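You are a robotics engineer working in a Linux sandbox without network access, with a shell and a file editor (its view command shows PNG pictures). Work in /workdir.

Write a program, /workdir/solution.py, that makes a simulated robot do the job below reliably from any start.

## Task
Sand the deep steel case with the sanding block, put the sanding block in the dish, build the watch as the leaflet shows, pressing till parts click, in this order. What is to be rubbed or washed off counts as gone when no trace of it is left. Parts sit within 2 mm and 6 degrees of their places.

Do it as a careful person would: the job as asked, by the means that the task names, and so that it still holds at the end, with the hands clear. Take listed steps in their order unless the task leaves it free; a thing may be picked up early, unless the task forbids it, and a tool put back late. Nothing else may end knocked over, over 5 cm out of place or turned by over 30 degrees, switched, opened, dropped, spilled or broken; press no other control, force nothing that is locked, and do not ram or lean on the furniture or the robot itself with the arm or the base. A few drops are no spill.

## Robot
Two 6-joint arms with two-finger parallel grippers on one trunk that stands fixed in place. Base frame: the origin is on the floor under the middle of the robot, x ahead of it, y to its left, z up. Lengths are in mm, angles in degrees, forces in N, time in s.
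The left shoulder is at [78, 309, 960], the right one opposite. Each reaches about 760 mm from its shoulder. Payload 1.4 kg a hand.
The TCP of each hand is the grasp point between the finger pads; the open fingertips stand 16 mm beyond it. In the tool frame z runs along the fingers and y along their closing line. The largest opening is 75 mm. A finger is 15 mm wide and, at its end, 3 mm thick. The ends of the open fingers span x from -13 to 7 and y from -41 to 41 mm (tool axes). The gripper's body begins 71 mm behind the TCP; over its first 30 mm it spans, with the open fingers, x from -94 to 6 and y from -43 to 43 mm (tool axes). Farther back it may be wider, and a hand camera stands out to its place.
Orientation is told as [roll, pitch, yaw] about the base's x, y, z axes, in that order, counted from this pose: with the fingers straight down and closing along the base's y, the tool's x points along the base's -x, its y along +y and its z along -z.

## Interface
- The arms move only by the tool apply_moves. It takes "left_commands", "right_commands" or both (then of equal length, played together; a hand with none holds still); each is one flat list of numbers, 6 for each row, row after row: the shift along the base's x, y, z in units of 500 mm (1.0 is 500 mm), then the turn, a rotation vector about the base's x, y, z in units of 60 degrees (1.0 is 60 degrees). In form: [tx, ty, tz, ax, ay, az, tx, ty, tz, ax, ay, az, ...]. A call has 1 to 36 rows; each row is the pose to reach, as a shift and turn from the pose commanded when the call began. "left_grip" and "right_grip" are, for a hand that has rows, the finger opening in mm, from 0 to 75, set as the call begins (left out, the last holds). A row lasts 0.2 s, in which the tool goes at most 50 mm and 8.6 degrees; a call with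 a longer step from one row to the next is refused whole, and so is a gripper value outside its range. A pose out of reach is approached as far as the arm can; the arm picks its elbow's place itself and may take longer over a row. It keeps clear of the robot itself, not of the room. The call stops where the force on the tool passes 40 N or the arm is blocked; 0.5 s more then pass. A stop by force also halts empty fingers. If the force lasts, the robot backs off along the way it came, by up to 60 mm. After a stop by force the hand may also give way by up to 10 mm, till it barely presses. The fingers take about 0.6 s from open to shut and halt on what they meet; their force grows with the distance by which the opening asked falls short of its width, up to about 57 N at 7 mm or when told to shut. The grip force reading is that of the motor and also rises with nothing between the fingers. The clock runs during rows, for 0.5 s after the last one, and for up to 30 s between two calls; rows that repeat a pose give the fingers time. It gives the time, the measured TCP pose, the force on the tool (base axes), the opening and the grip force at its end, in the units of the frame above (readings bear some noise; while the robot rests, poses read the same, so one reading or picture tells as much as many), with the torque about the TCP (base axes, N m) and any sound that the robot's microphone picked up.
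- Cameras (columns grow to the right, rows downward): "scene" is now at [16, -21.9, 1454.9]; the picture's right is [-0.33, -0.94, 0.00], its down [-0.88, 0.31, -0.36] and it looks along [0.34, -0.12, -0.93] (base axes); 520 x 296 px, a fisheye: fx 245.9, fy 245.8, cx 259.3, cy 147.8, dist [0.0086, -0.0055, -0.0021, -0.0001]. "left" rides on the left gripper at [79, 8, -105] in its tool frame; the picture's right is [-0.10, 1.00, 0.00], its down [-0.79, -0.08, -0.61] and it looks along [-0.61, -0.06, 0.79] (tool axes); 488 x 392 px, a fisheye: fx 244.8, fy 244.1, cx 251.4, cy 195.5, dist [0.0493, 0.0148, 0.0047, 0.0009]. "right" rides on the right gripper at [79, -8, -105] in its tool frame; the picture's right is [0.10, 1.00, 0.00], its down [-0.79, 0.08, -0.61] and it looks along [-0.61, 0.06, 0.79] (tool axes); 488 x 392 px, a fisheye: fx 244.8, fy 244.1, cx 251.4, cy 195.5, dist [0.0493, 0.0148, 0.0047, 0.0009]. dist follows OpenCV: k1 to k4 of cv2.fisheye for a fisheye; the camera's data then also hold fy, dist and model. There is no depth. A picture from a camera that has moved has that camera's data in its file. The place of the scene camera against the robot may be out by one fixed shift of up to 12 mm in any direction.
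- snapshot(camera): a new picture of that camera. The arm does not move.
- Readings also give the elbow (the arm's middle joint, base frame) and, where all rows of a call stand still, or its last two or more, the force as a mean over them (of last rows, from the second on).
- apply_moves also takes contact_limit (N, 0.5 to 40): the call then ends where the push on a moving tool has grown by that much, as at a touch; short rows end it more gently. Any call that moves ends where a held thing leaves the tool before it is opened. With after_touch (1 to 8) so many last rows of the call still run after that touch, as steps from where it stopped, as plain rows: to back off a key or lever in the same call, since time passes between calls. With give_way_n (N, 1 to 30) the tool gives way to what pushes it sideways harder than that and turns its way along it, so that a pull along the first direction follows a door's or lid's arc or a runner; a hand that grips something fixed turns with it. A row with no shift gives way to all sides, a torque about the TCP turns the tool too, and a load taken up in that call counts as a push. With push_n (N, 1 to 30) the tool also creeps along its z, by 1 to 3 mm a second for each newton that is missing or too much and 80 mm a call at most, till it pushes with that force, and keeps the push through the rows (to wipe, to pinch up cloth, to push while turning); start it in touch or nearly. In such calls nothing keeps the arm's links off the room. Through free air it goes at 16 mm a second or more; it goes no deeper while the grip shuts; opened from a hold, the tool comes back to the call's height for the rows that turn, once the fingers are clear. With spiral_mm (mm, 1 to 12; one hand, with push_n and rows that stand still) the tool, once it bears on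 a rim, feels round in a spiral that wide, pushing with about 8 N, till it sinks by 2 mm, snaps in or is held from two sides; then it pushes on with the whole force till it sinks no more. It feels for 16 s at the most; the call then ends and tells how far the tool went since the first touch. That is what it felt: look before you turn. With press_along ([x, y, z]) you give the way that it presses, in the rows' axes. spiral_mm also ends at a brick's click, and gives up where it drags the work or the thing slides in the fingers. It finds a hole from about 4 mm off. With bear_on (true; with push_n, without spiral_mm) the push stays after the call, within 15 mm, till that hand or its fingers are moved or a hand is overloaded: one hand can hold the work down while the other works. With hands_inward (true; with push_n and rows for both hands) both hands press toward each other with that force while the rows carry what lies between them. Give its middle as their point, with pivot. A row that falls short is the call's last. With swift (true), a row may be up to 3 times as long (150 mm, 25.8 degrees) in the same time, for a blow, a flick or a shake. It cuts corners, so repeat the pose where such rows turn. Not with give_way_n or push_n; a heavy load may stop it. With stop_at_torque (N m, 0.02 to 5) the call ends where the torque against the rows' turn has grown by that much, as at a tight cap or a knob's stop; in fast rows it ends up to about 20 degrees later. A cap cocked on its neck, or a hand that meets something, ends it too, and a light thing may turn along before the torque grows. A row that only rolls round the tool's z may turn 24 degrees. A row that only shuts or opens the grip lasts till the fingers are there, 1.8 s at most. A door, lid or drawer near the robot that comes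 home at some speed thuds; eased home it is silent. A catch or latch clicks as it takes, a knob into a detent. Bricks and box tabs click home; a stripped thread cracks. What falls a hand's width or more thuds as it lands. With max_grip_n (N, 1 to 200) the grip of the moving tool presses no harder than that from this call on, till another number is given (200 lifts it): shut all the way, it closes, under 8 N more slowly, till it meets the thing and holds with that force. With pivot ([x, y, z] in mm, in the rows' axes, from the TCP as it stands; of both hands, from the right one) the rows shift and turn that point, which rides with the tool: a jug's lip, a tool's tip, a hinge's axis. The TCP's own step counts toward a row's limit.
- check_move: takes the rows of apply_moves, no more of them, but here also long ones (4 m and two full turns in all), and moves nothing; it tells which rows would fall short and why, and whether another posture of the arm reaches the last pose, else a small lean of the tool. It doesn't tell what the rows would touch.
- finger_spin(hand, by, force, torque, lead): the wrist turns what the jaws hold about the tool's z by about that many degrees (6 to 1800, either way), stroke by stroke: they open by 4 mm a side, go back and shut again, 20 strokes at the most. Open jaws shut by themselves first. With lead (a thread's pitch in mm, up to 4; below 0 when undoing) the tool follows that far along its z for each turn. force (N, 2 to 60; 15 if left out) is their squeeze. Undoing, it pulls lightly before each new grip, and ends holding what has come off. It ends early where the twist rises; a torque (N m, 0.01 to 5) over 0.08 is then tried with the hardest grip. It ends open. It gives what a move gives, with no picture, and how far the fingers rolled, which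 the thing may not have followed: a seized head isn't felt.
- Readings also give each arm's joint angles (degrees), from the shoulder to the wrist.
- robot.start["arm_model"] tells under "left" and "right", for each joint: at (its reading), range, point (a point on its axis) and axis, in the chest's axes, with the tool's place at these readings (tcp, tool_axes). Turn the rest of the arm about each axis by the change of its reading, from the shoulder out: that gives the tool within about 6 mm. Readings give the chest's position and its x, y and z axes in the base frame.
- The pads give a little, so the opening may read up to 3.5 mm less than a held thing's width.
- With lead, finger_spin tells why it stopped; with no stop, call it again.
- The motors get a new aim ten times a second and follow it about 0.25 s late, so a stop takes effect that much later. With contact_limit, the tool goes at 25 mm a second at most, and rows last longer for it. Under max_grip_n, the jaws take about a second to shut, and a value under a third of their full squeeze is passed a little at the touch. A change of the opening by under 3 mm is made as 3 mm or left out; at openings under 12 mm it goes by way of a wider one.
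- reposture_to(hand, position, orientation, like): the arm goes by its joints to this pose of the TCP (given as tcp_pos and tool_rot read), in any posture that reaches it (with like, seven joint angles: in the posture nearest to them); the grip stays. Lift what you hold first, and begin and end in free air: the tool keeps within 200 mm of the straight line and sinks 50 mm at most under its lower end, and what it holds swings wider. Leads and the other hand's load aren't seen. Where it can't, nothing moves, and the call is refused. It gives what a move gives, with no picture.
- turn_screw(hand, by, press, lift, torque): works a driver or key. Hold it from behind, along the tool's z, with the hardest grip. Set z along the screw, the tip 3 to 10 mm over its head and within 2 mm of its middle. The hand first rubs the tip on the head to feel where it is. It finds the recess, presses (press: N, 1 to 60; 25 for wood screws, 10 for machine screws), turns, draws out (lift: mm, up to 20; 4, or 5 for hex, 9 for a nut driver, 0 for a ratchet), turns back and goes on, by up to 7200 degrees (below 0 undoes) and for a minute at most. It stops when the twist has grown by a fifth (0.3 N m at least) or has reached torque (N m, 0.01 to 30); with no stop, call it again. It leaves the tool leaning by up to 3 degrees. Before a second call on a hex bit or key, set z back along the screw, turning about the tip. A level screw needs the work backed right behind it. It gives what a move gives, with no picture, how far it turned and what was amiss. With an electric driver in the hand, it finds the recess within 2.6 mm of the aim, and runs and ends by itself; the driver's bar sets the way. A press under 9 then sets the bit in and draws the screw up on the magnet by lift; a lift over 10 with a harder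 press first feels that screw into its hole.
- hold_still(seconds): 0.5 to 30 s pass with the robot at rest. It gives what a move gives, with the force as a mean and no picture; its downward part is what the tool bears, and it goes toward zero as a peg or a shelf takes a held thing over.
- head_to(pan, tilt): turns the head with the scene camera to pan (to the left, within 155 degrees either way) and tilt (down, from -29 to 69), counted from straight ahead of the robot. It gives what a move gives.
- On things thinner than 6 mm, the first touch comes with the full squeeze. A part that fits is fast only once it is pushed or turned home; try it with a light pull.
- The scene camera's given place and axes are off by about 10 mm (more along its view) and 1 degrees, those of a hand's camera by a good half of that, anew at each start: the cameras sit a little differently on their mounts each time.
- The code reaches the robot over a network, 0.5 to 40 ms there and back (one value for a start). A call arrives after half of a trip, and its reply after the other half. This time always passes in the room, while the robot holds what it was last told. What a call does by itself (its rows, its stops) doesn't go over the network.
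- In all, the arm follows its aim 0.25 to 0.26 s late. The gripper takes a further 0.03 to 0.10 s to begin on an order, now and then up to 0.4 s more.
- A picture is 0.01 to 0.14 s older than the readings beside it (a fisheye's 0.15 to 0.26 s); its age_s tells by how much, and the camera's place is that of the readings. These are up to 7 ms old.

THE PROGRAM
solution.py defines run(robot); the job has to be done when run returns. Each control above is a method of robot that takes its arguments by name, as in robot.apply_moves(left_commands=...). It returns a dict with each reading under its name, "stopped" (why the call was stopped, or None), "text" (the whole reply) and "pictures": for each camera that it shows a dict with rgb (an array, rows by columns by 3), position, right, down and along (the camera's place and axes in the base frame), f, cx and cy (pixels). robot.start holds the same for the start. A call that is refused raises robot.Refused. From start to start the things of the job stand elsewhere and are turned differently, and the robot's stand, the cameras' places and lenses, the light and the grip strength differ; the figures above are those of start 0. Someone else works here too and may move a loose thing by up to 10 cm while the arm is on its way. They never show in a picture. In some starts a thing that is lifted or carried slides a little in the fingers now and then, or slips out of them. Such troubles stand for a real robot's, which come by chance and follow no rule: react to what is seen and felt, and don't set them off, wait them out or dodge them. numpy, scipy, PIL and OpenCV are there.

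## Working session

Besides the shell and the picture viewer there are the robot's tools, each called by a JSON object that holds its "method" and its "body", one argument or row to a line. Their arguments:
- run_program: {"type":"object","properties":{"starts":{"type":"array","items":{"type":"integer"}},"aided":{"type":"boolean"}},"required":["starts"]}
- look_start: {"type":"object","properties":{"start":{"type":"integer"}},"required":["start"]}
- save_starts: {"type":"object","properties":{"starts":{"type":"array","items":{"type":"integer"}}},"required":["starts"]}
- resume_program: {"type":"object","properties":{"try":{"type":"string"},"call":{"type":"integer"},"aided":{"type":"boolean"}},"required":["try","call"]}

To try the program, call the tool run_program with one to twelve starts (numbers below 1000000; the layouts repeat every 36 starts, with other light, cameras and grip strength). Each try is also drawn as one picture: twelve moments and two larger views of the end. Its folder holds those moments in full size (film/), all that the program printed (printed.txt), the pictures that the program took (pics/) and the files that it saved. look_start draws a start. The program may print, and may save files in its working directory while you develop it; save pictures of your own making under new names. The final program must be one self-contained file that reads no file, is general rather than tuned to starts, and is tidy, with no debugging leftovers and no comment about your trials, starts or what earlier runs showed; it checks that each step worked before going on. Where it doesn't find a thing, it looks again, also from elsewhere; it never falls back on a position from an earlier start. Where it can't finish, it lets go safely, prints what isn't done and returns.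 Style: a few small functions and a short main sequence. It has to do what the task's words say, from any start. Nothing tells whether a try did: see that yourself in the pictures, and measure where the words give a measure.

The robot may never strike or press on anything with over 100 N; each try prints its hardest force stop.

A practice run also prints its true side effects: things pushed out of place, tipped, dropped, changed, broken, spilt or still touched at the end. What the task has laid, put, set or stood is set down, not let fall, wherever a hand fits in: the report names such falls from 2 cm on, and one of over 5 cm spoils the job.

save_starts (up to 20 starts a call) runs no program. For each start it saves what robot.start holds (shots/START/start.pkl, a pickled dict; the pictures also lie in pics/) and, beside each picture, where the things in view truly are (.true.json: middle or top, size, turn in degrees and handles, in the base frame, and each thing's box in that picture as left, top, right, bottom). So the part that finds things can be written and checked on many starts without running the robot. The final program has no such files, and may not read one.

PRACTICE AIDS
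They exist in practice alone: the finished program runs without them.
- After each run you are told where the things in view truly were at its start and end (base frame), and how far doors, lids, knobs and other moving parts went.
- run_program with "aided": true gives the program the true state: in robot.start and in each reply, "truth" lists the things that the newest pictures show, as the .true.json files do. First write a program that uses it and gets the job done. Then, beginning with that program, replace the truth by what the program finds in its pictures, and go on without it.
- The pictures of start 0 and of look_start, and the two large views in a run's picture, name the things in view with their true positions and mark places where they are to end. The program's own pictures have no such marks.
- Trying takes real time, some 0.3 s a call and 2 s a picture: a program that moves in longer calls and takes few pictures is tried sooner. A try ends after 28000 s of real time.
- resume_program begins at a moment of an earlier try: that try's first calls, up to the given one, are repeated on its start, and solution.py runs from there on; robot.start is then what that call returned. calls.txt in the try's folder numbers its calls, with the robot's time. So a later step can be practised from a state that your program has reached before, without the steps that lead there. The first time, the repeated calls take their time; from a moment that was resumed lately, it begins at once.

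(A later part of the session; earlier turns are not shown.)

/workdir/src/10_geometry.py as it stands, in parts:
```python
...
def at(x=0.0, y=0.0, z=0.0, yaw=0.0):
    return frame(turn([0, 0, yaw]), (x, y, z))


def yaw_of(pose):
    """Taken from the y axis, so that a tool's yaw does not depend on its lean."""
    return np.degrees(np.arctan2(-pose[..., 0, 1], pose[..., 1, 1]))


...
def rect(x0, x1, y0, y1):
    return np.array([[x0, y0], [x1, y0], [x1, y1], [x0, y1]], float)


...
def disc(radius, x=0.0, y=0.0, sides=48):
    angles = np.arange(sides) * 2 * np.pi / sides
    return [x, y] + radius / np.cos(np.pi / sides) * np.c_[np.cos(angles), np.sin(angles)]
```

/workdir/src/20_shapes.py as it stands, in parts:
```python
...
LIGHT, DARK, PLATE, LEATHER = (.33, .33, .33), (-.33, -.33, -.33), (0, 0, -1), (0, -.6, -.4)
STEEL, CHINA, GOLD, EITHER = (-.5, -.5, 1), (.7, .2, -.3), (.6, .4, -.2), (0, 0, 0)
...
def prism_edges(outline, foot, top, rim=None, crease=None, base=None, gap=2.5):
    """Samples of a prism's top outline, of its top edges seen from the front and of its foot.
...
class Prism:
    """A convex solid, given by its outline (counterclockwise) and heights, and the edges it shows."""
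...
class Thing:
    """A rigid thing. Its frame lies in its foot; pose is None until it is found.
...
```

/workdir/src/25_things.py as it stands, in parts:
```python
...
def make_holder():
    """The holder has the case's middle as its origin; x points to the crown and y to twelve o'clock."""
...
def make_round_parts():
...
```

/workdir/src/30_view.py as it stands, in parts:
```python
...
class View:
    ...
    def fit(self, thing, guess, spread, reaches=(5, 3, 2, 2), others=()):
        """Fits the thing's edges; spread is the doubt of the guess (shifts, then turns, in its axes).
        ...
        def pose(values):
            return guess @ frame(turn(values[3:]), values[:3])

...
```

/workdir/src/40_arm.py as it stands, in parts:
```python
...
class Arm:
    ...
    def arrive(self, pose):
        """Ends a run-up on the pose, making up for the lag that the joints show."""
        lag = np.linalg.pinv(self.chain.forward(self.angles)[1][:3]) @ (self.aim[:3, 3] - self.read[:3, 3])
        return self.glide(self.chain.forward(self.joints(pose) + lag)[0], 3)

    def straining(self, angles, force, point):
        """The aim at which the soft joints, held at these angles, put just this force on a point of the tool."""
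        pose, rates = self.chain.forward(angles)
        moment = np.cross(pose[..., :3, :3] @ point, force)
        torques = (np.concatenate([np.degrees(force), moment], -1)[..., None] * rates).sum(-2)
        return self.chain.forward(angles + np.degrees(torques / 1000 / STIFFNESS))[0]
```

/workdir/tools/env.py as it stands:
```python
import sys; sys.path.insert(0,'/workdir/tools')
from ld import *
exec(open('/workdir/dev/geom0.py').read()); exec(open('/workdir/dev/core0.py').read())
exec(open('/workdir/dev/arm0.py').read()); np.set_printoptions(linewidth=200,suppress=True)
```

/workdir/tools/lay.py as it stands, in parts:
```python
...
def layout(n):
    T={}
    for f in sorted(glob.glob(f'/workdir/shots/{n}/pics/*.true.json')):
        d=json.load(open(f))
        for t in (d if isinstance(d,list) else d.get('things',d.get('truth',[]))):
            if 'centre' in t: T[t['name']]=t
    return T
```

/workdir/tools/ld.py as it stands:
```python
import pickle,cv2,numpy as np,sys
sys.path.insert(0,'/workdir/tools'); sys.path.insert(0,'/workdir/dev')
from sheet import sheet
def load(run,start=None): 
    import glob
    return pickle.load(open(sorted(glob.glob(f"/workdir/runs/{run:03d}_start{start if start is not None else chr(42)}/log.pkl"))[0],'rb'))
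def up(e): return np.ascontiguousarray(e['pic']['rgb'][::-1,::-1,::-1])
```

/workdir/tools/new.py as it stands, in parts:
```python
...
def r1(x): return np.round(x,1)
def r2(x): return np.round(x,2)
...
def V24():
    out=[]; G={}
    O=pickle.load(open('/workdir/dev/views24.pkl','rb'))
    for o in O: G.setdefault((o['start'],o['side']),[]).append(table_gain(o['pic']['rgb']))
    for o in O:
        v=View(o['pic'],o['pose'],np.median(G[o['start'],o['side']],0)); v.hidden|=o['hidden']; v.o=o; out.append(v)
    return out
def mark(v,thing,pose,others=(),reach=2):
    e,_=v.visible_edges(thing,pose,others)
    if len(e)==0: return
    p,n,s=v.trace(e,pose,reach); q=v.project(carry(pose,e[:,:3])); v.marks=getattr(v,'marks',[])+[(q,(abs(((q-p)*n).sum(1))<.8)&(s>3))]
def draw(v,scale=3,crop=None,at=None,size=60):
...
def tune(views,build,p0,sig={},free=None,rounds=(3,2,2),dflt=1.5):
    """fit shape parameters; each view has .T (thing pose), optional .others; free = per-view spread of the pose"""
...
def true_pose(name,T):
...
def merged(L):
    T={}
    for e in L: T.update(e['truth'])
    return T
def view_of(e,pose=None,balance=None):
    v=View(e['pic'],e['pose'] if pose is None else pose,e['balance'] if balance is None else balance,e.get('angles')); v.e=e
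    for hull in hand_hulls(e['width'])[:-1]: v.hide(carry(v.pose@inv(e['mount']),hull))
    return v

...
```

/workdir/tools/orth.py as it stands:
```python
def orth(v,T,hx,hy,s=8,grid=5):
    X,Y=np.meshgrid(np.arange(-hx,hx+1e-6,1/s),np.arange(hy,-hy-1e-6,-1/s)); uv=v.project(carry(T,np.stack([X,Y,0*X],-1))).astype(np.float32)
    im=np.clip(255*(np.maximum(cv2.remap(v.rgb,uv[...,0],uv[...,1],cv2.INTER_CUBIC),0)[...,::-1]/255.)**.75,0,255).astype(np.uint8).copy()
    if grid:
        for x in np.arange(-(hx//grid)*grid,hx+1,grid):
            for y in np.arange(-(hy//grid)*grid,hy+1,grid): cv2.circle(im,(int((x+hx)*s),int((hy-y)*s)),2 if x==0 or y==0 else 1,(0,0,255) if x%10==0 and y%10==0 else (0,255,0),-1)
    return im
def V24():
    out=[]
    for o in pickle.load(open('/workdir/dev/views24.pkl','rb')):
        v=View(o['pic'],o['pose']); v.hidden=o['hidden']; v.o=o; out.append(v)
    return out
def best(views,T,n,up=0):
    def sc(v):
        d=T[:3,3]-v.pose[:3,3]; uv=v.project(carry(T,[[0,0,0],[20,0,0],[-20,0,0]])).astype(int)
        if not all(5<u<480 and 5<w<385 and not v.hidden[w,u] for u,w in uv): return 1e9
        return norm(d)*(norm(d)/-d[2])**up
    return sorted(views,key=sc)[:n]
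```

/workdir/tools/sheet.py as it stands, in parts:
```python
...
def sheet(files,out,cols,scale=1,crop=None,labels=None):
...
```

```bash
cd /workdir
cat tools/lay.py; cat > /tmp/a.py <<'E'
exec(open('/workdir/tools/new.py').read())
from lay import layout
H={}
for n in range(36):
    T=layout(n); s=f'{n:2d}'
    for k,a in (('deep steel case','case'),('sanding block','blk'),('dish','dish'),('watch parts board','brd'),('strap rest','rest'),('buckle strap','B'),('tail strap','T')):
        t=T.get(k)
        s+=f" {a} "+(f"{t['centre'][0]:.0f},{t['centre'][1]:.0f}"+(f",{t.get('yaw',0):.0f}" if a!='case' else '')+(f" z{t['foot_top_z'][0]-740:.0f}-{t['foot_top_z'][1]-740:.0f}" if a in 'BT' else '') if t and 'centre' in t else '-')
    print(s)
    for k,t in T.items():
        if 'foot_top_z' in t: H.setdefault(k,[]).append(t['foot_top_z'][1]-740)
for k,v in H.items(): print(k,len(v),r1(min(v)),r1(max(v)))
E
python3 /tmp/a.py
```

```text
import json,glob,pickle
def layout(n):
    T={}
    for f in sorted(glob.glob(f'/workdir/shots/{n}/pics/*.true.json')):
        d=json.load(open(f))
        for t in (d if isinstance(d,list) else d.get('things',d.get('truth',[]))):
            if 'centre' in t: T[t['name']]=t
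    return T
 0 case 572,-100 blk 484,-87,72 dish 580,-325,-90 brd 500,86,-104 rest 442,-279,-111 B 493,-167,-165 z0-4 T 463,-286,-111 z17-21
 1 case 422,-100 blk 537,124,71 dish 430,-325,-90 brd 297,37,-81 rest 292,-247,-89 B 259,-229,-101 z17-21 T 314,-246,-89 z17-21
 2 case 522,0 blk 527,132,-154 dish 530,-225,-90 brd 403,149,-83 rest 406,-257,-87 B 348,-33,80 z0-4 T 428,-255,-87 z17-21
 3 case 572,50 blk 475,43,116 dish 567,-165,16 brd - rest 436,-158,-77 B 451,-238,-69 z0-15 T 457,-152,-77 z17-21
 4 case 522,-100 blk 355,-197,-165 dish 530,-325,-90 brd 414,97,-93 rest 406,-306,-90 B 355,-288,7 z-2-28 T 428,-305,-90 z17-21
 5 case 422,-50 blk 347,-32,-97 dish 420,-249,4 brd 387,125,-76 rest 290,-166,-94 B 247,-89,179 z0-4 T 312,-166,-94 z17-21
 6 case 422,100 blk 354,69,73 dish 430,-125,-90 brd 358,304,-122 rest 303,-81,-122 B 237,-81,96 z0-17 T 322,-91,-122 z17-21
 7 case 522,-100 blk 433,-191,-21 dish 530,-325,-90 brd 385,6,-90 rest 418,-313,-81 B 339,-326,-86 z0-4 T 440,-309,-81 z17-21
 8 case 472,-50 blk 316,-62,-97 dish 465,-259,71 brd 383,177,-88 rest 334,-255,-83 B 383,-67,-80 z0-4 T 355,-251,-83 z17-21
 9 case 472,50 blk 366,153,-59 dish 480,-175,-90 brd 380,276,-75 rest 341,-60,-111 B 427,-199,97 z0-4 T 362,-67,-111 z17-21
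10 case 472,-50 blk 356,-46,-24 dish 480,-275,-90 brd 386,155,-58 rest 369,-156,-82 B 330,-105,5 z8-12 T 391,-152,-82 z17-21
11 case 522,-50 blk 579,-115,168 dish 530,-275,-90 brd 521,176,-89 rest 382,-234,-102 B 367,-204,-69 z17-21 T 404,-238,-102 z17-21
12 case 472,0 blk 324,-40,22 dish 480,-225,-90 brd 455,185,-98 rest 341,-157,-79 B 305,-131,-32 z17-21 T 362,-152,-79 z17-21
13 case 472,-50 blk 343,-87,130 dish 475,-262,38 brd 419,180,-75 rest 352,-264,-89 B 419,-332,-97 z0-4 T 374,-263,-90 z17-21
14 case 472,0 blk 344,-4,-68 dish 480,-225,-90 brd 350,176,-90 rest 344,-203,-83 B 435,-121,-50 z6-10 T 366,-200,-83 z17-21
15 case 472,50 blk 324,-31,71 dish 480,-175,-90 brd 455,226,-93 rest 351,-207,-79 B 372,36,164 z0-4 T 373,-201,-79 z17-21
16 case 472,-50 blk 320,189,125 dish 480,-275,-90 brd 480,155,-61 rest 370,-187,-89 B 303,-333,-177 z0-4 T 392,-186,-89 z17-21
17 case 572,0 blk 510,44,124 dish 580,-225,-90 brd 518,191,-57 rest 448,-251,-64 B 466,-45,-137 z0-4 T 467,-240,-64 z17-21
18 case 472,-50 blk 348,-130,-142 dish 480,-275,-90 brd 358,92,-114 rest 349,-288,-107 B 303,-244,73 z0-4 T 370,-294,-107 z17-21
19 case 572,-50 blk 384,-10,52 dish 580,-275,-90 brd 487,167,-104 rest 434,-188,-81 B 481,-12,128 z0-4 T 455,-183,-81 z17-21
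20 case 472,50 blk 354,-3,40 dish 462,-198,-84 brd 369,259,-127 rest 348,-178,-83 B 481,-122,-131 z4-19 T 369,-174,-83 z17-21
21 case 472,0 blk 490,-168,-176 dish 343,50,165 brd 364,204,-67 rest 449,-276,-103 B 404,-157,-108 z0-4 T 471,-279,-103 z17-21
22 case 572,50 blk 491,33,103 dish 580,-175,-90 brd 468,204,-93 rest 455,-117,-63 B 404,-131,11 z-2-31 T 475,-106,-63 z17-21
23 case 472,0 blk 313,18,-117 dish 513,-209,-109 brd 469,227,-103 rest 364,-136,-93 B 496,-202,37 z4-21 T 386,-137,-93 z17-21
24 case 472,100 blk 349,115,-127 dish 480,-125,-90 brd 374,285,-120 rest 325,-25,-92 B 321,-181,14 z0-4 T 347,-25,-92 z17-21
25 case 522,0 blk 441,-62,-70 dish 530,-225,-90 brd 402,225,-107 rest 388,-173,-99 B 342,-31,118 z0-4 T 410,-175,-99 z17-21
26 case 472,50 blk 398,-48,109 dish 480,-175,-90 brd 385,240,-93 rest 348,-168,-75 B 308,-23,-2 z0-4 T 369,-161,-75 z17-21
27 case 572,50 blk 451,82,67 dish 580,-175,-90 brd 452,252,-98 rest 435,-154,-95 B 451,-55,-179 z0-4 T 457,-155,-95 z17-21
28 case 522,-50 blk 380,-42,-71 dish 530,-275,-90 brd 445,133,-71 rest 387,-252,-76 B 401,-140,-82 z0-4 T 408,-245,-76 z17-21
29 case 472,50 blk 365,54,-28 dish 480,-175,-90 brd 440,262,-82 rest 321,-137,-90 B 461,-130,-173 z14-18 T 343,-136,-90 z17-21
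30 case 522,-50 blk 550,212,-146 dish 530,-275,-90 brd 404,127,-95 rest 406,-182,-64 B 436,-19,-89 z0-4 T 426,-171,-64 z17-21
31 case 422,100 blk 295,171,47 dish 426,-95,-165 brd 340,288,-91 rest 309,-20,-88 B 262,28,125 z0-31 T 331,-18,-88 z17-21
32 case 422,-100 blk 280,-110,-155 dish 430,-325,-90 brd 381,97,-70 rest 294,-325,-101 B 217,-399,179 z0-4 T 316,-329,-101 z17-21
33 case 422,50 blk 287,-17,163 dish 430,-175,-90 brd 327,191,-94 rest 290,-162,-95 B 381,-145,90 z-2-19 T 312,-162,-95 z17-21
34 case 472,-50 blk 388,-50,-174 dish 480,-275,-90 brd 380,124,-89 rest 337,-184,-73 B 375,-335,27 z0-4 T 358,-176,-73 z17-21
35 case 522,100 blk 436,54,78 dish 530,-125,-90 brd 532,304,-105 rest 391,-169,-88 B 316,-74,-111 z0-4 T 413,-167,-88 z17-21
sanding block 36 22.0 22.0
deep steel case 36 33.0 33.0
movement ring 36 22.0 22.0
dial movement 36 24.0 24.0
domed watch glass 35 22.0 22.0
fluted bezel 36 24.0 24.0
buckle strap 36 4.0 31.0
tail strap 36 21.0 21.0
strap rest 36 17.0 17.0
watch parts board 35 19.0 19.0
dish 36 14.0 14.0
watch leaflet 23 265.0 265.0
red tin 29 24.0 24.0
strap carton 11 19.0 19.0
```

```bash
cd /workdir; cat dev/e10.py; cat dev/rust.py | head -60; cat dev/s8.py
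```

```text
BLOCK=prism(box(-22,22,-12.5,12.5),0,22,(0,0,-1),None,(0,0,-1))
def run(robot):
    try: go(robot)
    finally: save()
def go(robot):
    L=Hand(robot,'left'); T={t['name']:t for t in robot.start['truth'] if 'centre' in t}
    R=Hand(robot,'right'); R.move(at(300,-350,960)@tip(0,0))
    holder=at(*T['deep steel case']['centre'][:2],TABLE)
    L.move(holder@at(0,0,150)@tip(-20,10))
    L.move(holder@at(10,0,75)@tip(-20,10))
    see_holder(L,holder,'h0',reaches=(24,16,10,6,3,2,2))
    blk=tpose(T['sanding block']); az=wrap(2*(yaw_of(blk)+20))/2-20
    L.move(at(0,0,30)@L.pose)
    L.settle(at(*blk[:2,3],TABLE+45)@tip(az,10),grip=50,tries=2)
    v=L.look('blk'); B,q=v.fit(BLOCK,blk,sig=(6,6,3,.5,.5,3)); print(r2(B[:3,3]-blk[:3,3]),q); L.anchor(v,B,blk)
    L.settle(at(*blk[:2,3],TABLE+5)@tip(az,10),tol=.6,tries=3)
    L.move(L.pose,grip=0,hold=5,say='grip')
    held=inv(L.pose)@blk
    L.move(at(0,0,60)@L.pose)
    var={7.2:0,26.5:1,24.6:2,12.6:3}[robot.start['head pan, tilt'][0]]; A=holder@at(0,0,33.5,yaw_of(blk)-az-20+(80 if var==3 else 0))
    L.settle(at(0,0,12)@A@inv(held),tol=1,tries=2)
    sol=lambda:[carry(L.pose@held,[[x,y,z] for x in (-23,23) for y in (-13,13) for z in (0,22)])]
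    see_holder(L,holder,'hb',solids=sol(),reaches=(8,5,3,2,2)); print(L.truth['sanding block'],r1((L.pose@held@at(0,0,11))[:3,3]))
    def rust():
        L.move(at(0,0,15)@A@inv(held)); L.move(A@at(-40,0,35)@inv(held)); L.look('rust'); print(L.truth['sanding block']['tilt'],L.truth['deep steel case'])
    def off(): return (inv(A)@L.pose@held)[:3,3]
    def series(N,amp,c,tilt=0,calls=2):
        d=np.eye(3)[1]; o=np.array([c,0,0]); Rt=frame(turn([0,tilt,0])); z=abs(np.radians(tilt))*18
        L.move(A@at(*o[:2],12)@inv(held)); L.fine(A@at(*o[:2],3+z)@Rt@inv(held),tol=1,tries=1)
        cmd=L.q.copy(); lead=.33*N
        def q_at(x,f):
            q=L.joints(A@at(*(o+x*d+z*UP))@Rt@inv(held)); return q+L.bend(q,A[:3,:3]@(f*d-N*UP),held[:3,3])
        q0=q_at(0,0); L.through(cmd,[cmd+(q0-cmd)*k/3 for k in (1,2,3)]); cmd=q0
        a,b=q_at(amp,lead),q_at(-amp,-lead); ends=[]
        for i in range(calls):
            qs=[]
            for j in range(7):
                qs+=[cmd+(a-cmd)*f if not qs else qs[-1]*0+p+(a-p)*f for p in [qs[-1] if qs else cmd] for f in (.2,.5,.8,1,1)]; a,b=b,a
            L.through(cmd,qs); cmd=qs[-1]; ends.append(r1(off()))
        L.look('rub'); t=L.truth['sanding block']
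        print('series',N,amp,c,tilt,ends,L.force,t['centre'],t['tilt'])
        q=L.joints(L.pose); L.through(cmd,[cmd+(q-cmd)*k/3 for k in (1,2,3)]); L.move(at(0,0,12)@L.pose)
        rust()
    rust()
    for k in range(6):
        s=(-1)**k
        series(*((6,10,0),(10,10,5*s),(6,14,4*s,3*s),(6,10,0))[var])
exec(open('/workdir/tools/env.py').read())
CASEM=np.vstack([prism(circle(22),24,30,(-.4,-.4,1),None,(-.4,-.4,1))])
ims=[]; ref=None
for run in sys.argv[1:]:
  ref=None
  for e in load(*map(int,run.split("."))):
    if e['tag']!='rust': continue
    v=View(e['pic'],e['error']@e['read']@e['mount']); t=e['truth']['deep steel case']
    h=at(*t['centre'][:2],740); T,q=v.fit(HOLDER,h,solids=[CASE],reaches=(12,8,5,3,2,2))
    T,q2=v.fit(CASEM,T@at(0,0,0,t['yaw']+90),sig=(2,2,.01,.01,.01,.01),reaches=(4,3,2,2))
    g=np.mgrid[32:-32:-.2,32:-32:-.2].transpose(1,2,0); P=carry(T,np.dstack([g,np.full(g.shape[:2],24.)]))
    uv=v.project(P).astype(np.float32); im=cv2.remap(v.rgb,uv[...,0],uv[...,1],cv2.INTER_CUBIC)
    b=cv2.GaussianBlur(im,(0,0),3); c=(b[...,0]-b[...,2])/(b[...,0]+b[...,2]); r=norm(g,axis=2); m=(r<17).astype(np.float32)
    hp=c-cv2.GaussianBlur(c*m,(0,0),15)/(cv2.GaussianBlur(m,(0,0),15)+1e-6)
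    if ref is None: ref=hp
    a=np.degrees(np.arctan2(g[...,1],g[...,0])); out=[]
    for k in range(0,360,45):
        s=(abs(wrap(a-k))<25)&(r<16.5)&(r>6); out.append((hp[s]*ref[s]).sum()/(ref[s]**2).sum())
    print(run,r2(q),r2(q2),r2(out))
    ims.append(np.clip(im[...,::-1]*170/np.median(im[r<15]),0,255).astype(np.uint8))
sheet(ims,'v/a.png',min(len(ims),7),1)
exec(open('/workdir/tools/new.py').read())
import time
holder,case=make_holder(); board,rest,dish=make_trays(); block=make_block(); ring,dial,glass,bezel=make_round_parts(); buckle,tail=make_straps()
D=pickle.load(open('dev/survey15c.pkl','rb'))
for n,(VV,h,T) in D.items():
    V=[]
    for d in VV: v=View.__new__(View); v.__dict__.update(d); V.append(v)
    W=h@inv(true_pose('holder',T)); t0=time.time()
    for t,levels,spread in ((board,[0],(5,5,2,.5,.5,5)),(rest,[0],(5,5,2,.5,.5,5)),(dish,[0],(5,5,2,.5,.5,5)),(block,[0],(5,5,2,.5,.5,5)),(tail,[0,17],(5,5,4,3,5,5)),(buckle,[0,17],(5,5,6,5,15,5))):
        res=[]
        for z in levels:
            for p,s in likely_poses(V,t,TABLE+z,4):
                v=best_view(V,t,p); f,q=v.fit(t,p,spread,(6,4,3,2,2)); res.append((q*s**.5,s,q,f,V.index(v)))
        res.sort(key=lambda r:-r[0]); tp=true_pose(t.name,T); 
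        if not res: print(n,t.name,'NONE'); continue
        if tp is None: continue
        tp=W@tp; f=res[0][3]; d=inv(tp)@f; sym=360 if t in(tail,buckle) else 180
        wrong=[r for r in res if apart(r[3],f)>8 or abs((yaw_of(r[3])-yaw_of(f)+sym/2)%sym-sym/2)>15]
        bad=norm(d[:2,3])>7 or abs((yaw_of(d)+sym/2)%sym-sym/2)>4
        if bad or res[0][0]<.5 or (wrong and wrong[0][0]>.8*res[0][0]) or t is buckle: print(n,f'{t.name:14s} s {res[0][1]:.2f} q {res[0][2]:.2f} v{res[0][4]}',r1(d[:3,3]),r1(turn_of(d)),'next',wrong and r2(wrong[0][1:3]),'true tilt',T[NAMES.get(t.name,t.name)].get('tilt'),'BAD'*int(bad))
print(time.time()-t0)
```

```bash
cd /workdir; cat tools/orth.py; cat tools/sheet.py | head -20; cat > /tmp/a.py <<'E'
exec(open('/workdir/tools/new.py').read())
L=load(14,24); print(L[0].keys()); print([(i,e['tag']) for i,e in enumerate(L)])
print([(i,o['tag'],o['run'],o['start']) for i,o in enumerate(pickle.load(open('/workdir/dev/views24.pkl','rb')))])
E
python3 /tmp/a.py
```

```text
def orth(v,T,hx,hy,s=8,grid=5):
    X,Y=np.meshgrid(np.arange(-hx,hx+1e-6,1/s),np.arange(hy,-hy-1e-6,-1/s)); uv=v.project(carry(T,np.stack([X,Y,0*X],-1))).astype(np.float32)
    im=np.clip(255*(np.maximum(cv2.remap(v.rgb,uv[...,0],uv[...,1],cv2.INTER_CUBIC),0)[...,::-1]/255.)**.75,0,255).astype(np.uint8).copy()
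    if grid:
        for x in np.arange(-(hx//grid)*grid,hx+1,grid):
            for y in np.arange(-(hy//grid)*grid,hy+1,grid): cv2.circle(im,(int((x+hx)*s),int((hy-y)*s)),2 if x==0 or y==0 else 1,(0,0,255) if x%10==0 and y%10==0 else (0,255,0),-1)
    return im
def V24():
    out=[]
    for o in pickle.load(open('/workdir/dev/views24.pkl','rb')):
        v=View(o['pic'],o['pose']); v.hidden=o['hidden']; v.o=o; out.append(v)
    return out
def best(views,T,n,up=0):
    def sc(v):
        d=T[:3,3]-v.pose[:3,3]; uv=v.project(carry(T,[[0,0,0],[20,0,0],[-20,0,0]])).astype(int)
        if not all(5<u<480 and 5<w<385 and not v.hidden[w,u] for u,w in uv): return 1e9
        return norm(d)*(norm(d)/-d[2])**up
    return sorted(views,key=sc)[:n]
import sys, cv2, numpy as np
def sheet(files,out,cols,scale=1,crop=None,labels=None):
    ims=[]
    for i,f in enumerate(files):
        im=cv2.imread(f) if isinstance(f,str) else f
        if crop: im=im[crop[1]:crop[3],crop[0]:crop[2]]
        if scale!=1: im=cv2.resize(im,None,fx=scale,fy=scale,interpolation=cv2.INTER_CUBIC if scale>1 else cv2.INTER_AREA)
        im=im.copy()
        lab=labels[i] if labels else (f[-28:] if isinstance(f,str) else '')
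        cv2.putText(im,lab,(3,12),cv2.FONT_HERSHEY_SIMPLEX,0.42,(0,0,255),1)
        ims.append(im)
    h=max(i.shape[0] for i in ims); w=max(i.shape[1] for i in ims)
    rows=(len(ims)+cols-1)//cols
    S=np.zeros((rows*h,cols*w,3),np.uint8)
    for k,i in enumerate(ims):
        S[(k//cols)*h:(k//cols)*h+i.shape[0],(k%cols)*w:(k%cols)*w+i.shape[1]]=i
    cv2.imwrite(out,S)
if __name__=='__main__':
    out,cols,scale=sys.argv[1],int(sys.argv[2]),float(sys.argv[3])
    a=sys.argv[4:]; crop=None
dict_keys(['tag', 'pic', 'read', 'error', 'mount', 'width', 'truth', 'side', 'marks'])
[(0, 'b0'), (1, 'b1'), (2, 'open'), (3, 'shut'), (4, 'lift'), (5, 'h0'), (6, 'h1'), (7, 'low'), (8, 'free'), (9, 'above'), (10, 'h2'), (11, 'touch'), (12, 'pressed'), (13, 'after'), (14, 'b0'), (15, 'b1'), (16, 'open'), (17, 'shut'), (18, 'lift'), (19, 'h0'), (20, 'h1'), (21, 'low'), (22, 'free'), (23, 'above'), (24, 'h2'), (25, 'touch'), (26, 'pressed'), (27, 'after'), (28, 'b0'), (29, 'b1'), (30, 'open'), (31, 'shut'), (32, 'lift'), (33, 'h0'), (34, 'h1'), (35, 'low'), (36, 'free'), (37, 'above'), (38, 'h2'), (39, 'touch'), (40, 'pressed'), (41, 'after'), (42, 'b0'), (43, 'b1'), (44, 'open'), (45, 'shut'), (46, 'lift'), (47, 'h0'), (48, 'h1'), (49, 'low'), (50, 'free'), (51, 'above'), (52, 'h2'), (53, 'touch'), (54, 'pressed'), (55, 'after')]
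[(0, 'b0', 14, 24), (1, 'b1', 14, 24), (2, 'h0', 14, 24), (3, 'h1', 14, 24), (4, 'h2', 14, 24), (5, 'after', 14, 24), (6, 'b0', 14, 24), (7, 'b1', 14, 24), (8, 'h0', 14, 24), (9, 'h1', 14, 24), (10, 'above', 14, 24), (11, 'h2', 14, 24), (12, 'after', 14, 24), (13, 'b0', 14, 24), (14, 'b1', 14, 24), (15, 'h0', 14, 24), (16, 'h1', 14, 24), (17, 'above', 14, 24), (18, 'h2', 14, 24), (19, 'b0', 14, 24), (20, 'b1', 14, 24), (21, 'h0', 14, 24), (22, 'h1', 14, 24), (23, 'above', 14, 24), (24, 'h2', 14, 24), (25, 'b0', 14, 60), (26, 'b1', 14, 60), (27, 'h0', 14, 60), (28, 'h1', 14, 60), (29, 'h2', 14, 60), (30, 'after', 14, 60), (31, 'b0', 14, 60), (32, 'b1', 14, 60), (33, 'h0', 14, 60), (34, 'h1', 14, 60), (35, 'above', 14, 60), (36, 'h2', 14, 60), (37, 'after', 14, 60), (38, 'b0', 14, 60), (39, 'b1', 14, 60), (40, 'h0', 14, 60), (41, 'h1', 14, 60), (42, 'above', 14, 60), (43, 'h2', 14, 60), (44, 'b0', 14, 60), (45, 'b1', 14, 60), (46, 'h0', 14, 60), (47, 'h1', 14, 60), (48, 'above', 14, 60), (49, 'h2', 14, 60), (50, 'b0', 14, 96), (51, 'b1', 14, 96), (52, 'h0', 14, 96), (53, 'h1', 14, 96), (54, 'h2', 14, 96), (55, 'after', 14, 96), (56, 'b0', 14, 96), (57, 'b1', 14, 96), (58, 'h0', 14, 96), (59, 'h1', 14, 96), (60, 'above', 14, 96), (61, 'h2', 14, 96), (62, 'after', 14, 96), (63, 'b0', 14, 96), (64, 'b1', 14, 96), (65, 'h0', 14, 96), (66, 'h1', 14, 96), (67, 'above', 14, 96), (68, 'h2', 14, 96), (69, 'b0', 14, 96), (70, 'b1', 14, 96), (71, 'h0', 14, 96), (72, 'h1', 14, 96), (73, 'above', 14, 96), (74, 'h2', 14, 96), (75, 'b0', 14, 132), (76, 'b1', 14, 132), (77, 'h0', 14, 132), (78, 'h1', 14, 132), (79, 'h2', 14, 132), (80, 'after', 14, 132), (81, 'b0', 14, 132), (82, 'b1', 14, 132), (83, 'h0', 14, 132), (84, 'h1', 14, 132), (85, 'above', 14, 132), (86, 'h2', 14, 132), (87, 'after',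 14, 132), (88, 'b0', 14, 132), (89, 'b1', 14, 132), (90, 'h0', 14, 132), (91, 'h1', 14, 132), (92, 'above', 14, 132), (93, 'h2', 14, 132), (94, 'b0', 14, 132), (95, 'b1', 14, 132), (96, 'h0', 14, 132), (97, 'h1', 14, 132), (98, 'above', 14, 132), (99, 'h2', 14, 132), (100, 'case', 4, 24), (101, 'case', 4, 24), (102, 'case', 4, 24), (103, 'case', 4, 24), (104, 'case', 4, 24), (105, 'case', 4, 24), (106, 'case', 4, 24), (107, 'case', 4, 24), (108, 'case', 4, 24), (109, 'case', 4, 24), (110, 'case', 4, 24), (111, 'case', 4, 24), (112, 'case', 4, 24), (113, 'case', 4, 24), (114, 'case', 4, 24), (115, 'case', 4, 24), (116, 'case', 4, 24), (117, 'case', 4, 24), (118, 'board', 4, 24), (119, 'board', 4, 24), (120, 'board', 4, 24), (121, 'board', 4, 24), (122, 'board', 4, 24), (123, 'board', 4, 24), (124, 'board', 4, 24), (125, 'board', 4, 24), (126, 'board', 4, 24), (127, 'board', 4, 24), (128, 'strap rest', 4, 24), (129, 'dish', 4, 24)]
```

```bash
cd /workdir; cat > /tmp/a.py <<'E'
exec(open('/workdir/tools/new.py').read())
V=V24(); ring,dial,glass,bezel=make_round_parts(); ims=[]; lab=[]
for i in (7,32,57,82,118,121,12,37,62):
    v=V[i]; o=v.o
    L=load(o['run'],o['start']); e=next(e for e in L if np.array_equal(e['pic']['rgb'],o['pic']['rgb'])); T=e['truth'] if 'dial movement' in e['truth'] else None
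    if T is None: continue
    g=true_pose('dial',T); g=at(0.7 if 0 else 0)@g
    p,q=v.fit(dial,g,(3,3,1,.5,.5,.01),(6,4,3,2,2)); print(i,r2(q),r1((inv(g)@p)[:3,3]),T['dial movement']['yaw'],r1(norm(v.pose[:3,3]-p[:3,3])))
    ims.append(orth(v,p@at(z=6.35),21,21,7,0)); lab.append(str(i))
sheet(ims,'v/a.png',5,1,labels=lab)
E
python3 /tmp/a.py
```

```text
7 1.0 [-1.2 -0.7 -0.1] 170.0 142.7
32 1.0 [-1.1 -0.7 -0.2] 170.0 151.9
57 1.0 [-1.2 -0.7  0.1] 170.0 154.6
82 1.0 [-1.1 -0.7 -0.2] 170.0 154.7
12 0.57 [ 1.1 -0.9  0.1] -90.0 157.6
37 0.68 [ 0.1 -0.  -0. ] -92.0 168.5
62 0.63 [ 0.5 -0.2  0. ] -94.0 162.6
```

View /workdir/v/a.png

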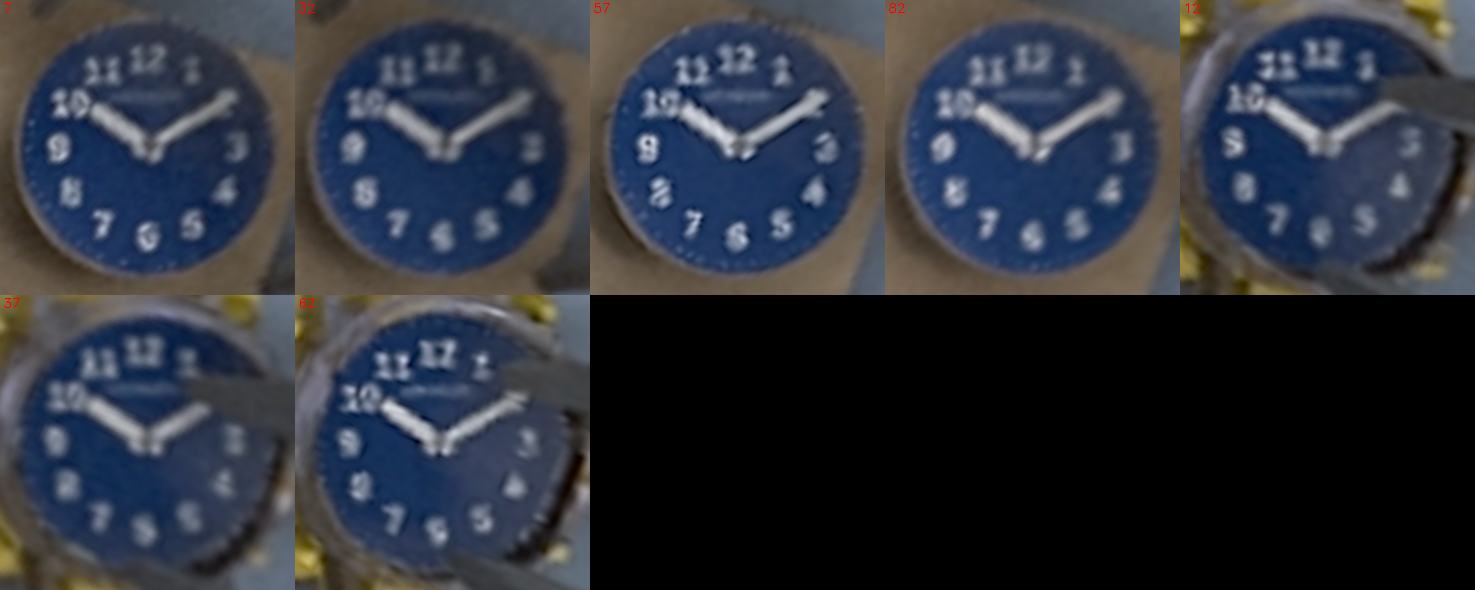

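```bash
cd /workdir; cat > /tmp/a.py <<'E'
exec(open('/workdir/tools/new.py').read())
holder,case=make_holder(); D=pickle.load(open('dev/m1.pkl','rb')); ims=[]
for st,side,k in ((42,'left',16),(45,'left',3),(53,'right',16),(40,'right',16),(38,'left',8),(45,'left',7)):
    L=load(16,st); T=merged(L); E=[e for e in L if e['side']==side and e['fits']]; d=[d for d in D if d['st']==st and d['side']==side][k]
    v=view_of(E[k],d['cam']); g=true_pose('case',T); p,q=v.fit(case,g,(2,2,.2,.1,.1,3),(4,3,2,2)); print(st,r2(q),r1((inv(g)@p)[:3,3]),r1(yaw_of(p)))
    s=40*245/norm(v.pose[:3,3]-p[:3,3]); ims.append(draw(v,240/s,at=p@at(z=6),size=s))
    if len(ims)>3: mark(v,case,p); ims[-1]=draw(v,240/s,at=p@at(z=6),size=s)
sheet(ims,'v/a.png',3,1)
E
python3 /tmp/a.py
```

```text
42 0.62 [0.2 0.2 0. ] 0.1
45 0.65 [ 0.4 -0.1 -0. ] -0.2
53 0.6 [ 0.5  0.1 -0. ] -0.9
40 0.55 [0.2 0.3 0. ] -0.2
38 0.72 [ 0.1  1.4 -0. ] -0.5
45 0.56 [-0.2  0.  -0. ] 0.3
```

View /workdir/v/a.png

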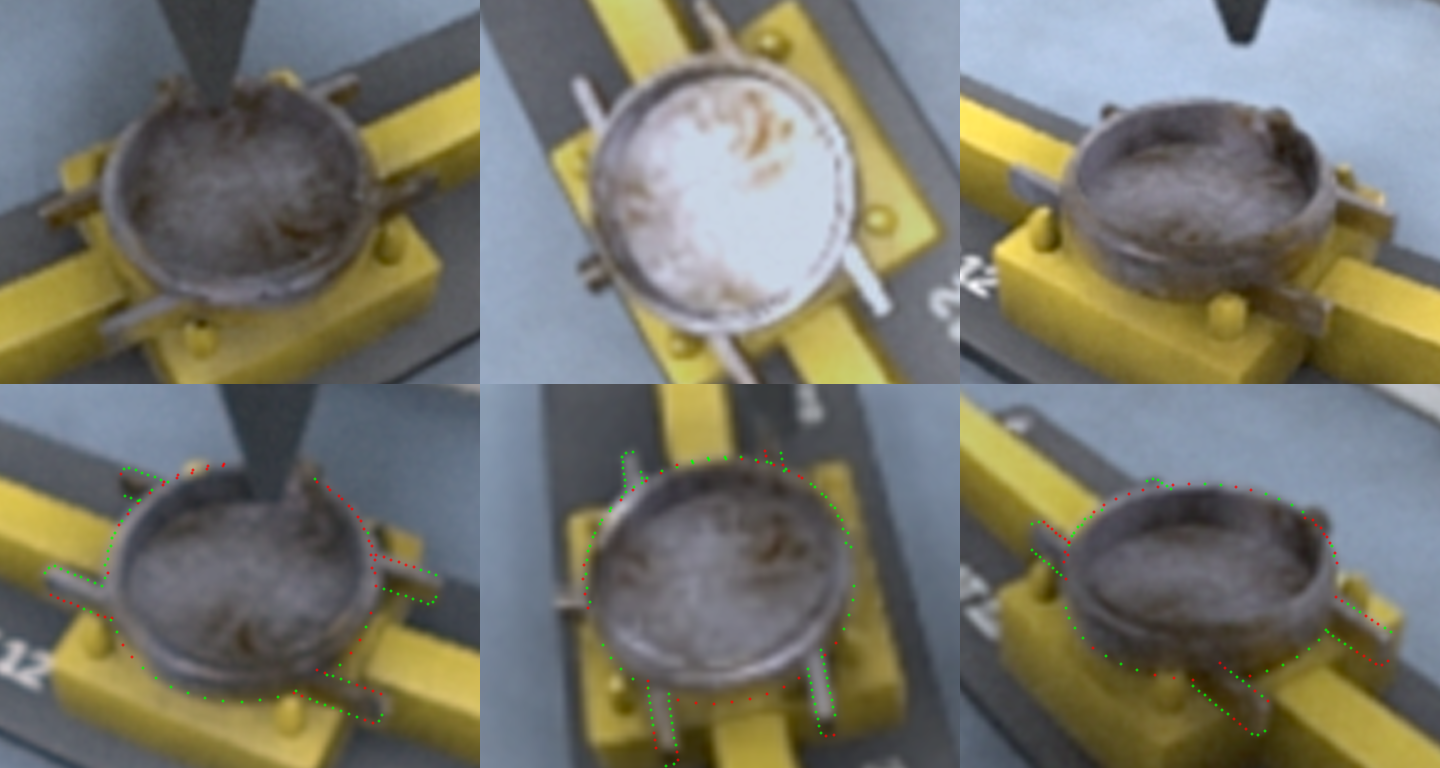

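```bash
cd /workdir; cat > dev/t1.py <<'E'
exec(open('/workdir/tools/new.py').read())
holder,case=make_holder(); D=pickle.load(open('dev/m1.pkl','rb')); V=[]
for st in (53,40,38,42,45):
    L=load(16,st); T=merged(L)
    for side in ('left','right'):
        E=[e for e in L if e['side']==side and e['fits']]
        for e,d in zip(E,[d for d in D if d['st']==st and d['side']==side]):
            if d['quality']<.8 or d['tag']>16: continue
            v=view_of(e,d['cam']); v.T=d['H']@at(z=21.7); v.H=d['H']; V.append(v)
pins=Thing('p',holder.solids[-4:])
for v in V: v.others=[Thing('p',pins.solids)]; v.others[0].pose=v.H
def build(p):
    lugs=[Prism(rect(*sorted((p['xi']*x,p['xo']*x)),*sorted((15*y,p['ly']*y))),p['l0'],p['l1'],EITHER,None,EITHER,gap=99/60) for x in (1,-1) for y in (1,-1)]
    return Thing('case',[Prism(disc(p['r0'],sides=40),p['z0'],p['z1'],None,None,STEEL,gap=9),Prism(disc(p['r1'],sides=40),p['z1'],p['z2'],STEEL,None,STEEL,gap=9),Prism(disc(p['r2'],sides=40),p['z2'],p['z3'],EITHER,gap=9),Prism(rect(21,26,-2.5,2.5),2,7),*lugs])
p=tune(V,build,dict(xi=11.1,xo=13.3,ly=30.2,l0=.7,l1=5.6,r0=20.5,z0=1,z1=3.5,r1=21.7,z2=8.5,r2=20.7,z3=10.8),free=(.4,.4,.25,.4,.4,.5),sig=dict(ly=.5,xi=.5,xo=.5))
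print(r2(np.mean([v.d for v in V],0)),r2(np.std([v.d for v in V],0)))
ims=[]
for v in V[3::16]:
    s=36*245/norm(v.pose[:3,3]-v.T[:3,3]); ims.append(draw(v,240/s,at=v.T@at(z=6),size=s))
sheet(ims[:6],'v/a.png',3,1)
E
python3 dev/t1.py
```

```text
case 111 med 0.54 q 0.6 xi=10.70(0.05) xo=13.96(0.05) ly=29.49(0.07) l0=1.35(0.08) l1=5.15(0.08) r0=20.90(0.10) z0=2.07(0.15) z1=2.66(0.12) r1=21.39(0.06) z2=9.33(0.18) r2=20.39(0.10) z3=10.16(0.11)
[ 0.02  0.01  0.    0.   -0.   -0.  ] [0.09 0.1  0.05 0.05 0.05 0.06]
```

View /workdir/v/a.png

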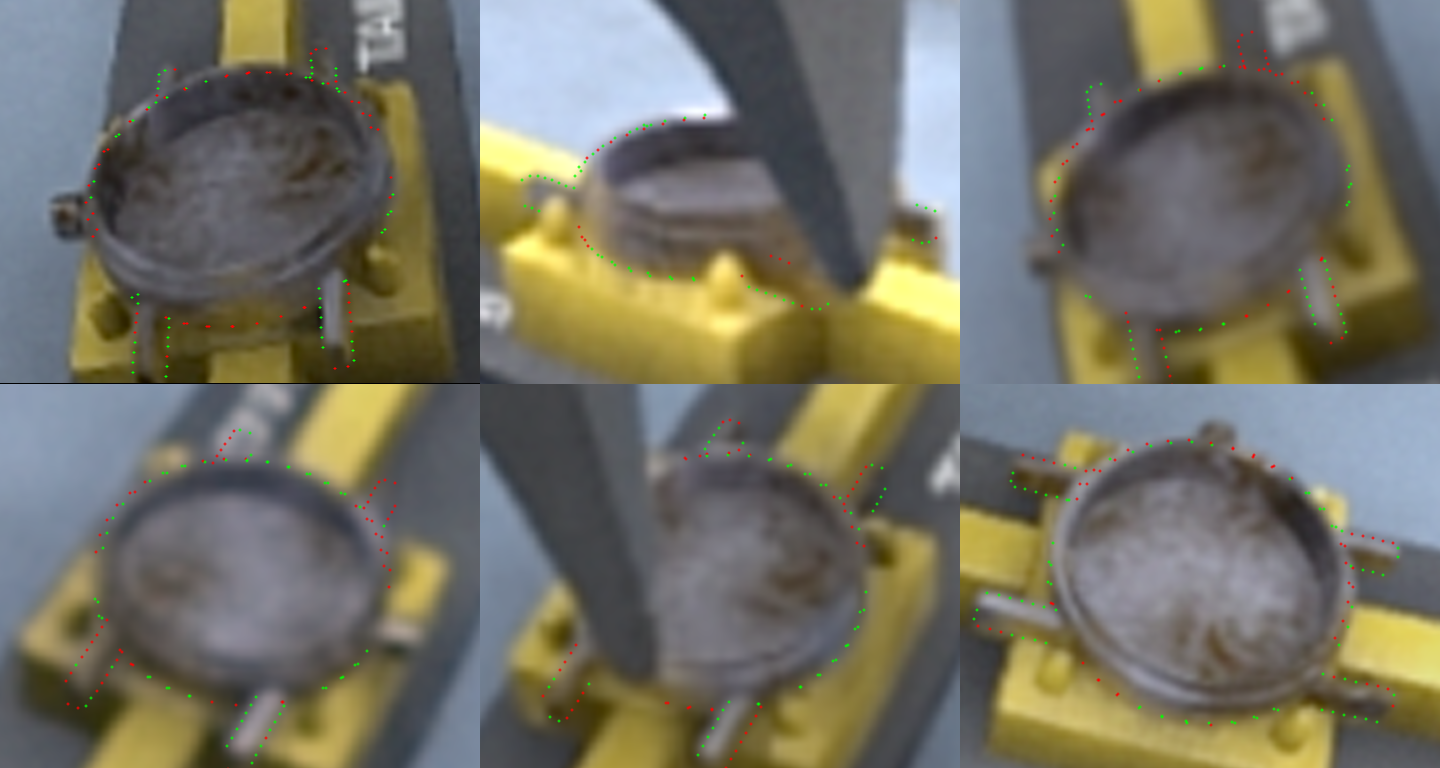

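```bash
cd /workdir; cat > /tmp/a.py <<'E'
src=open('/workdir/dev/t1.py').read(); exec(src[:src.index('def build')])
def make(lug=EITHER,xi=10.8,xo=13.8,inner=False,wall=STEEL,gap=1.3):
    lugs=[Prism(rect(*sorted((xi*x,xo*x)),*sorted((15*y,29.6*y))),1.2,5.3,lug,None,lug,gap=gap) for x in (1,-1) for y in (1,-1)]
    marks=[]
    if inner: marks=[prism_edges(disc(inner[0])[::-1],0,inner[1],None,DARK)]
    return Thing('case',[Prism(disc(21.4),2.4,9.3,wall,None,wall),Prism(disc(20.4),9.3,10.3,EITHER),Prism(rect(21,26,-2.5,2.5),2,7),*lugs],marks)
rng=np.random.default_rng(0); S=rng.normal(0,1,(len(V),3))
for name,t in (('old',case),('tuned',make()),('steel lugs',make(STEEL)),('gap2.5',make(gap=2.5)),('thin',make(xi=11.1,xo=13.3)),('either wall',make(wall=EITHER)),('inner',make(inner=(19,11))),('inner2',make(inner=(18.6,11)))):
    R=[]
    for v,s in zip(V,S):
        p,q=v.fit(t,v.T@at(s[0]*.7,s[1]*.7,0,s[2]*3),(1.5,1.5,.1,.05,.05,4),(4,3,2,2),v.others); d=inv(v.T)@p; u=(inv(v.T)@v.pose)[:2,3]; u/=norm(u)
        R.append([*d[:2,3],d[:2,3]@u,d[0,3]*u[1]-d[1,3]*u[0],yaw_of(d),q])
    print(f'{name:12s}',r2(np.mean(R,0)),r2(np.std(R,0)))
E
python3 /tmp/a.py; grep -h "deep steel case" runs/014*/printed.txt | head -0; python3 - <<'E'
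exec(open('/workdir/tools/new.py').read())
for st in (24,60,96,132):
    L=load(14,st); print(st,[tuple(e['truth']['deep steel case']['centre'][:2])+(e['truth']['deep steel case']['yaw'],) for e in L if e['tag'] in('h0','after') and 'deep steel case' in e['truth']])
E
```

```text
old          [-0.01  0.15  0.19  0.14 -0.17  0.58] [0.54 0.75 0.65 0.63 2.08 0.1 ]
tuned        [ 0.02  0.06  0.02  0.08 -0.09  0.58] [0.45 0.64 0.55 0.55 2.02 0.09]
steel lugs   [ 0.29  0.01 -0.19  0.06 -0.66  0.48] [0.4  0.68 0.51 0.64 1.49 0.09]
gap2.5       [ 0.04  0.04  0.    0.05 -0.1   0.56] [0.42 0.65 0.52 0.57 2.02 0.08]
thin         [ 0.01  0.05  0.04  0.09 -0.17  0.57] [0.44 0.66 0.52 0.59 2.16 0.1 ]
either wall  [-0.07  0.07  0.24  0.04 -0.11  0.67] [0.5  0.69 0.5  0.65 2.05 0.11]
inner        [ 0.04  0.05 -0.01  0.09 -0.06  0.49] [0.49 0.67 0.58 0.59 2.   0.08]
inner2       [ 0.04  0.04 -0.01  0.09 -0.04  0.49] [0.49 0.67 0.59 0.58 1.98 0.08]
24 [(472.0, 100.0, -90.0), (472.0, 100.0, -90.0), (472.0, 100.0, -90.0), (472.0, 100.0, -90.0), (472.0, 100.0, -90.0), (472.0, 100.0, -88.0), (472.0, 100.0, -88.0), (472.0, 99.0, -90.0)]
60 [(472.0, 100.0, -90.0), (472.0, 101.0, -92.0), (472.0, 101.0, -92.0), (473.0, 100.0, -91.0), (473.0, 100.0, -91.0), (473.0, 100.0, -91.0), (473.0, 100.0, -91.0), (472.0, 99.0, -89.0)]
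96 [(472.0, 100.0, -90.0), (472.0, 100.0, -90.0), (472.0, 100.0, -90.0), (473.0, 100.0, -90.0), (473.0, 100.0, -90.0), (472.0, 101.0, -92.0), (472.0, 101.0, -92.0), (472.0, 101.0, -92.0)]
132 [(472.0, 100.0, -90.0), (472.0, 100.0, -90.0), (472.0, 100.0, -90.0), (472.0, 101.0, -89.0), (472.0, 101.0, -89.0), (472.0, 101.0, -89.0), (472.0, 101.0, -89.0), (472.0, 100.0, -88.0)]
```

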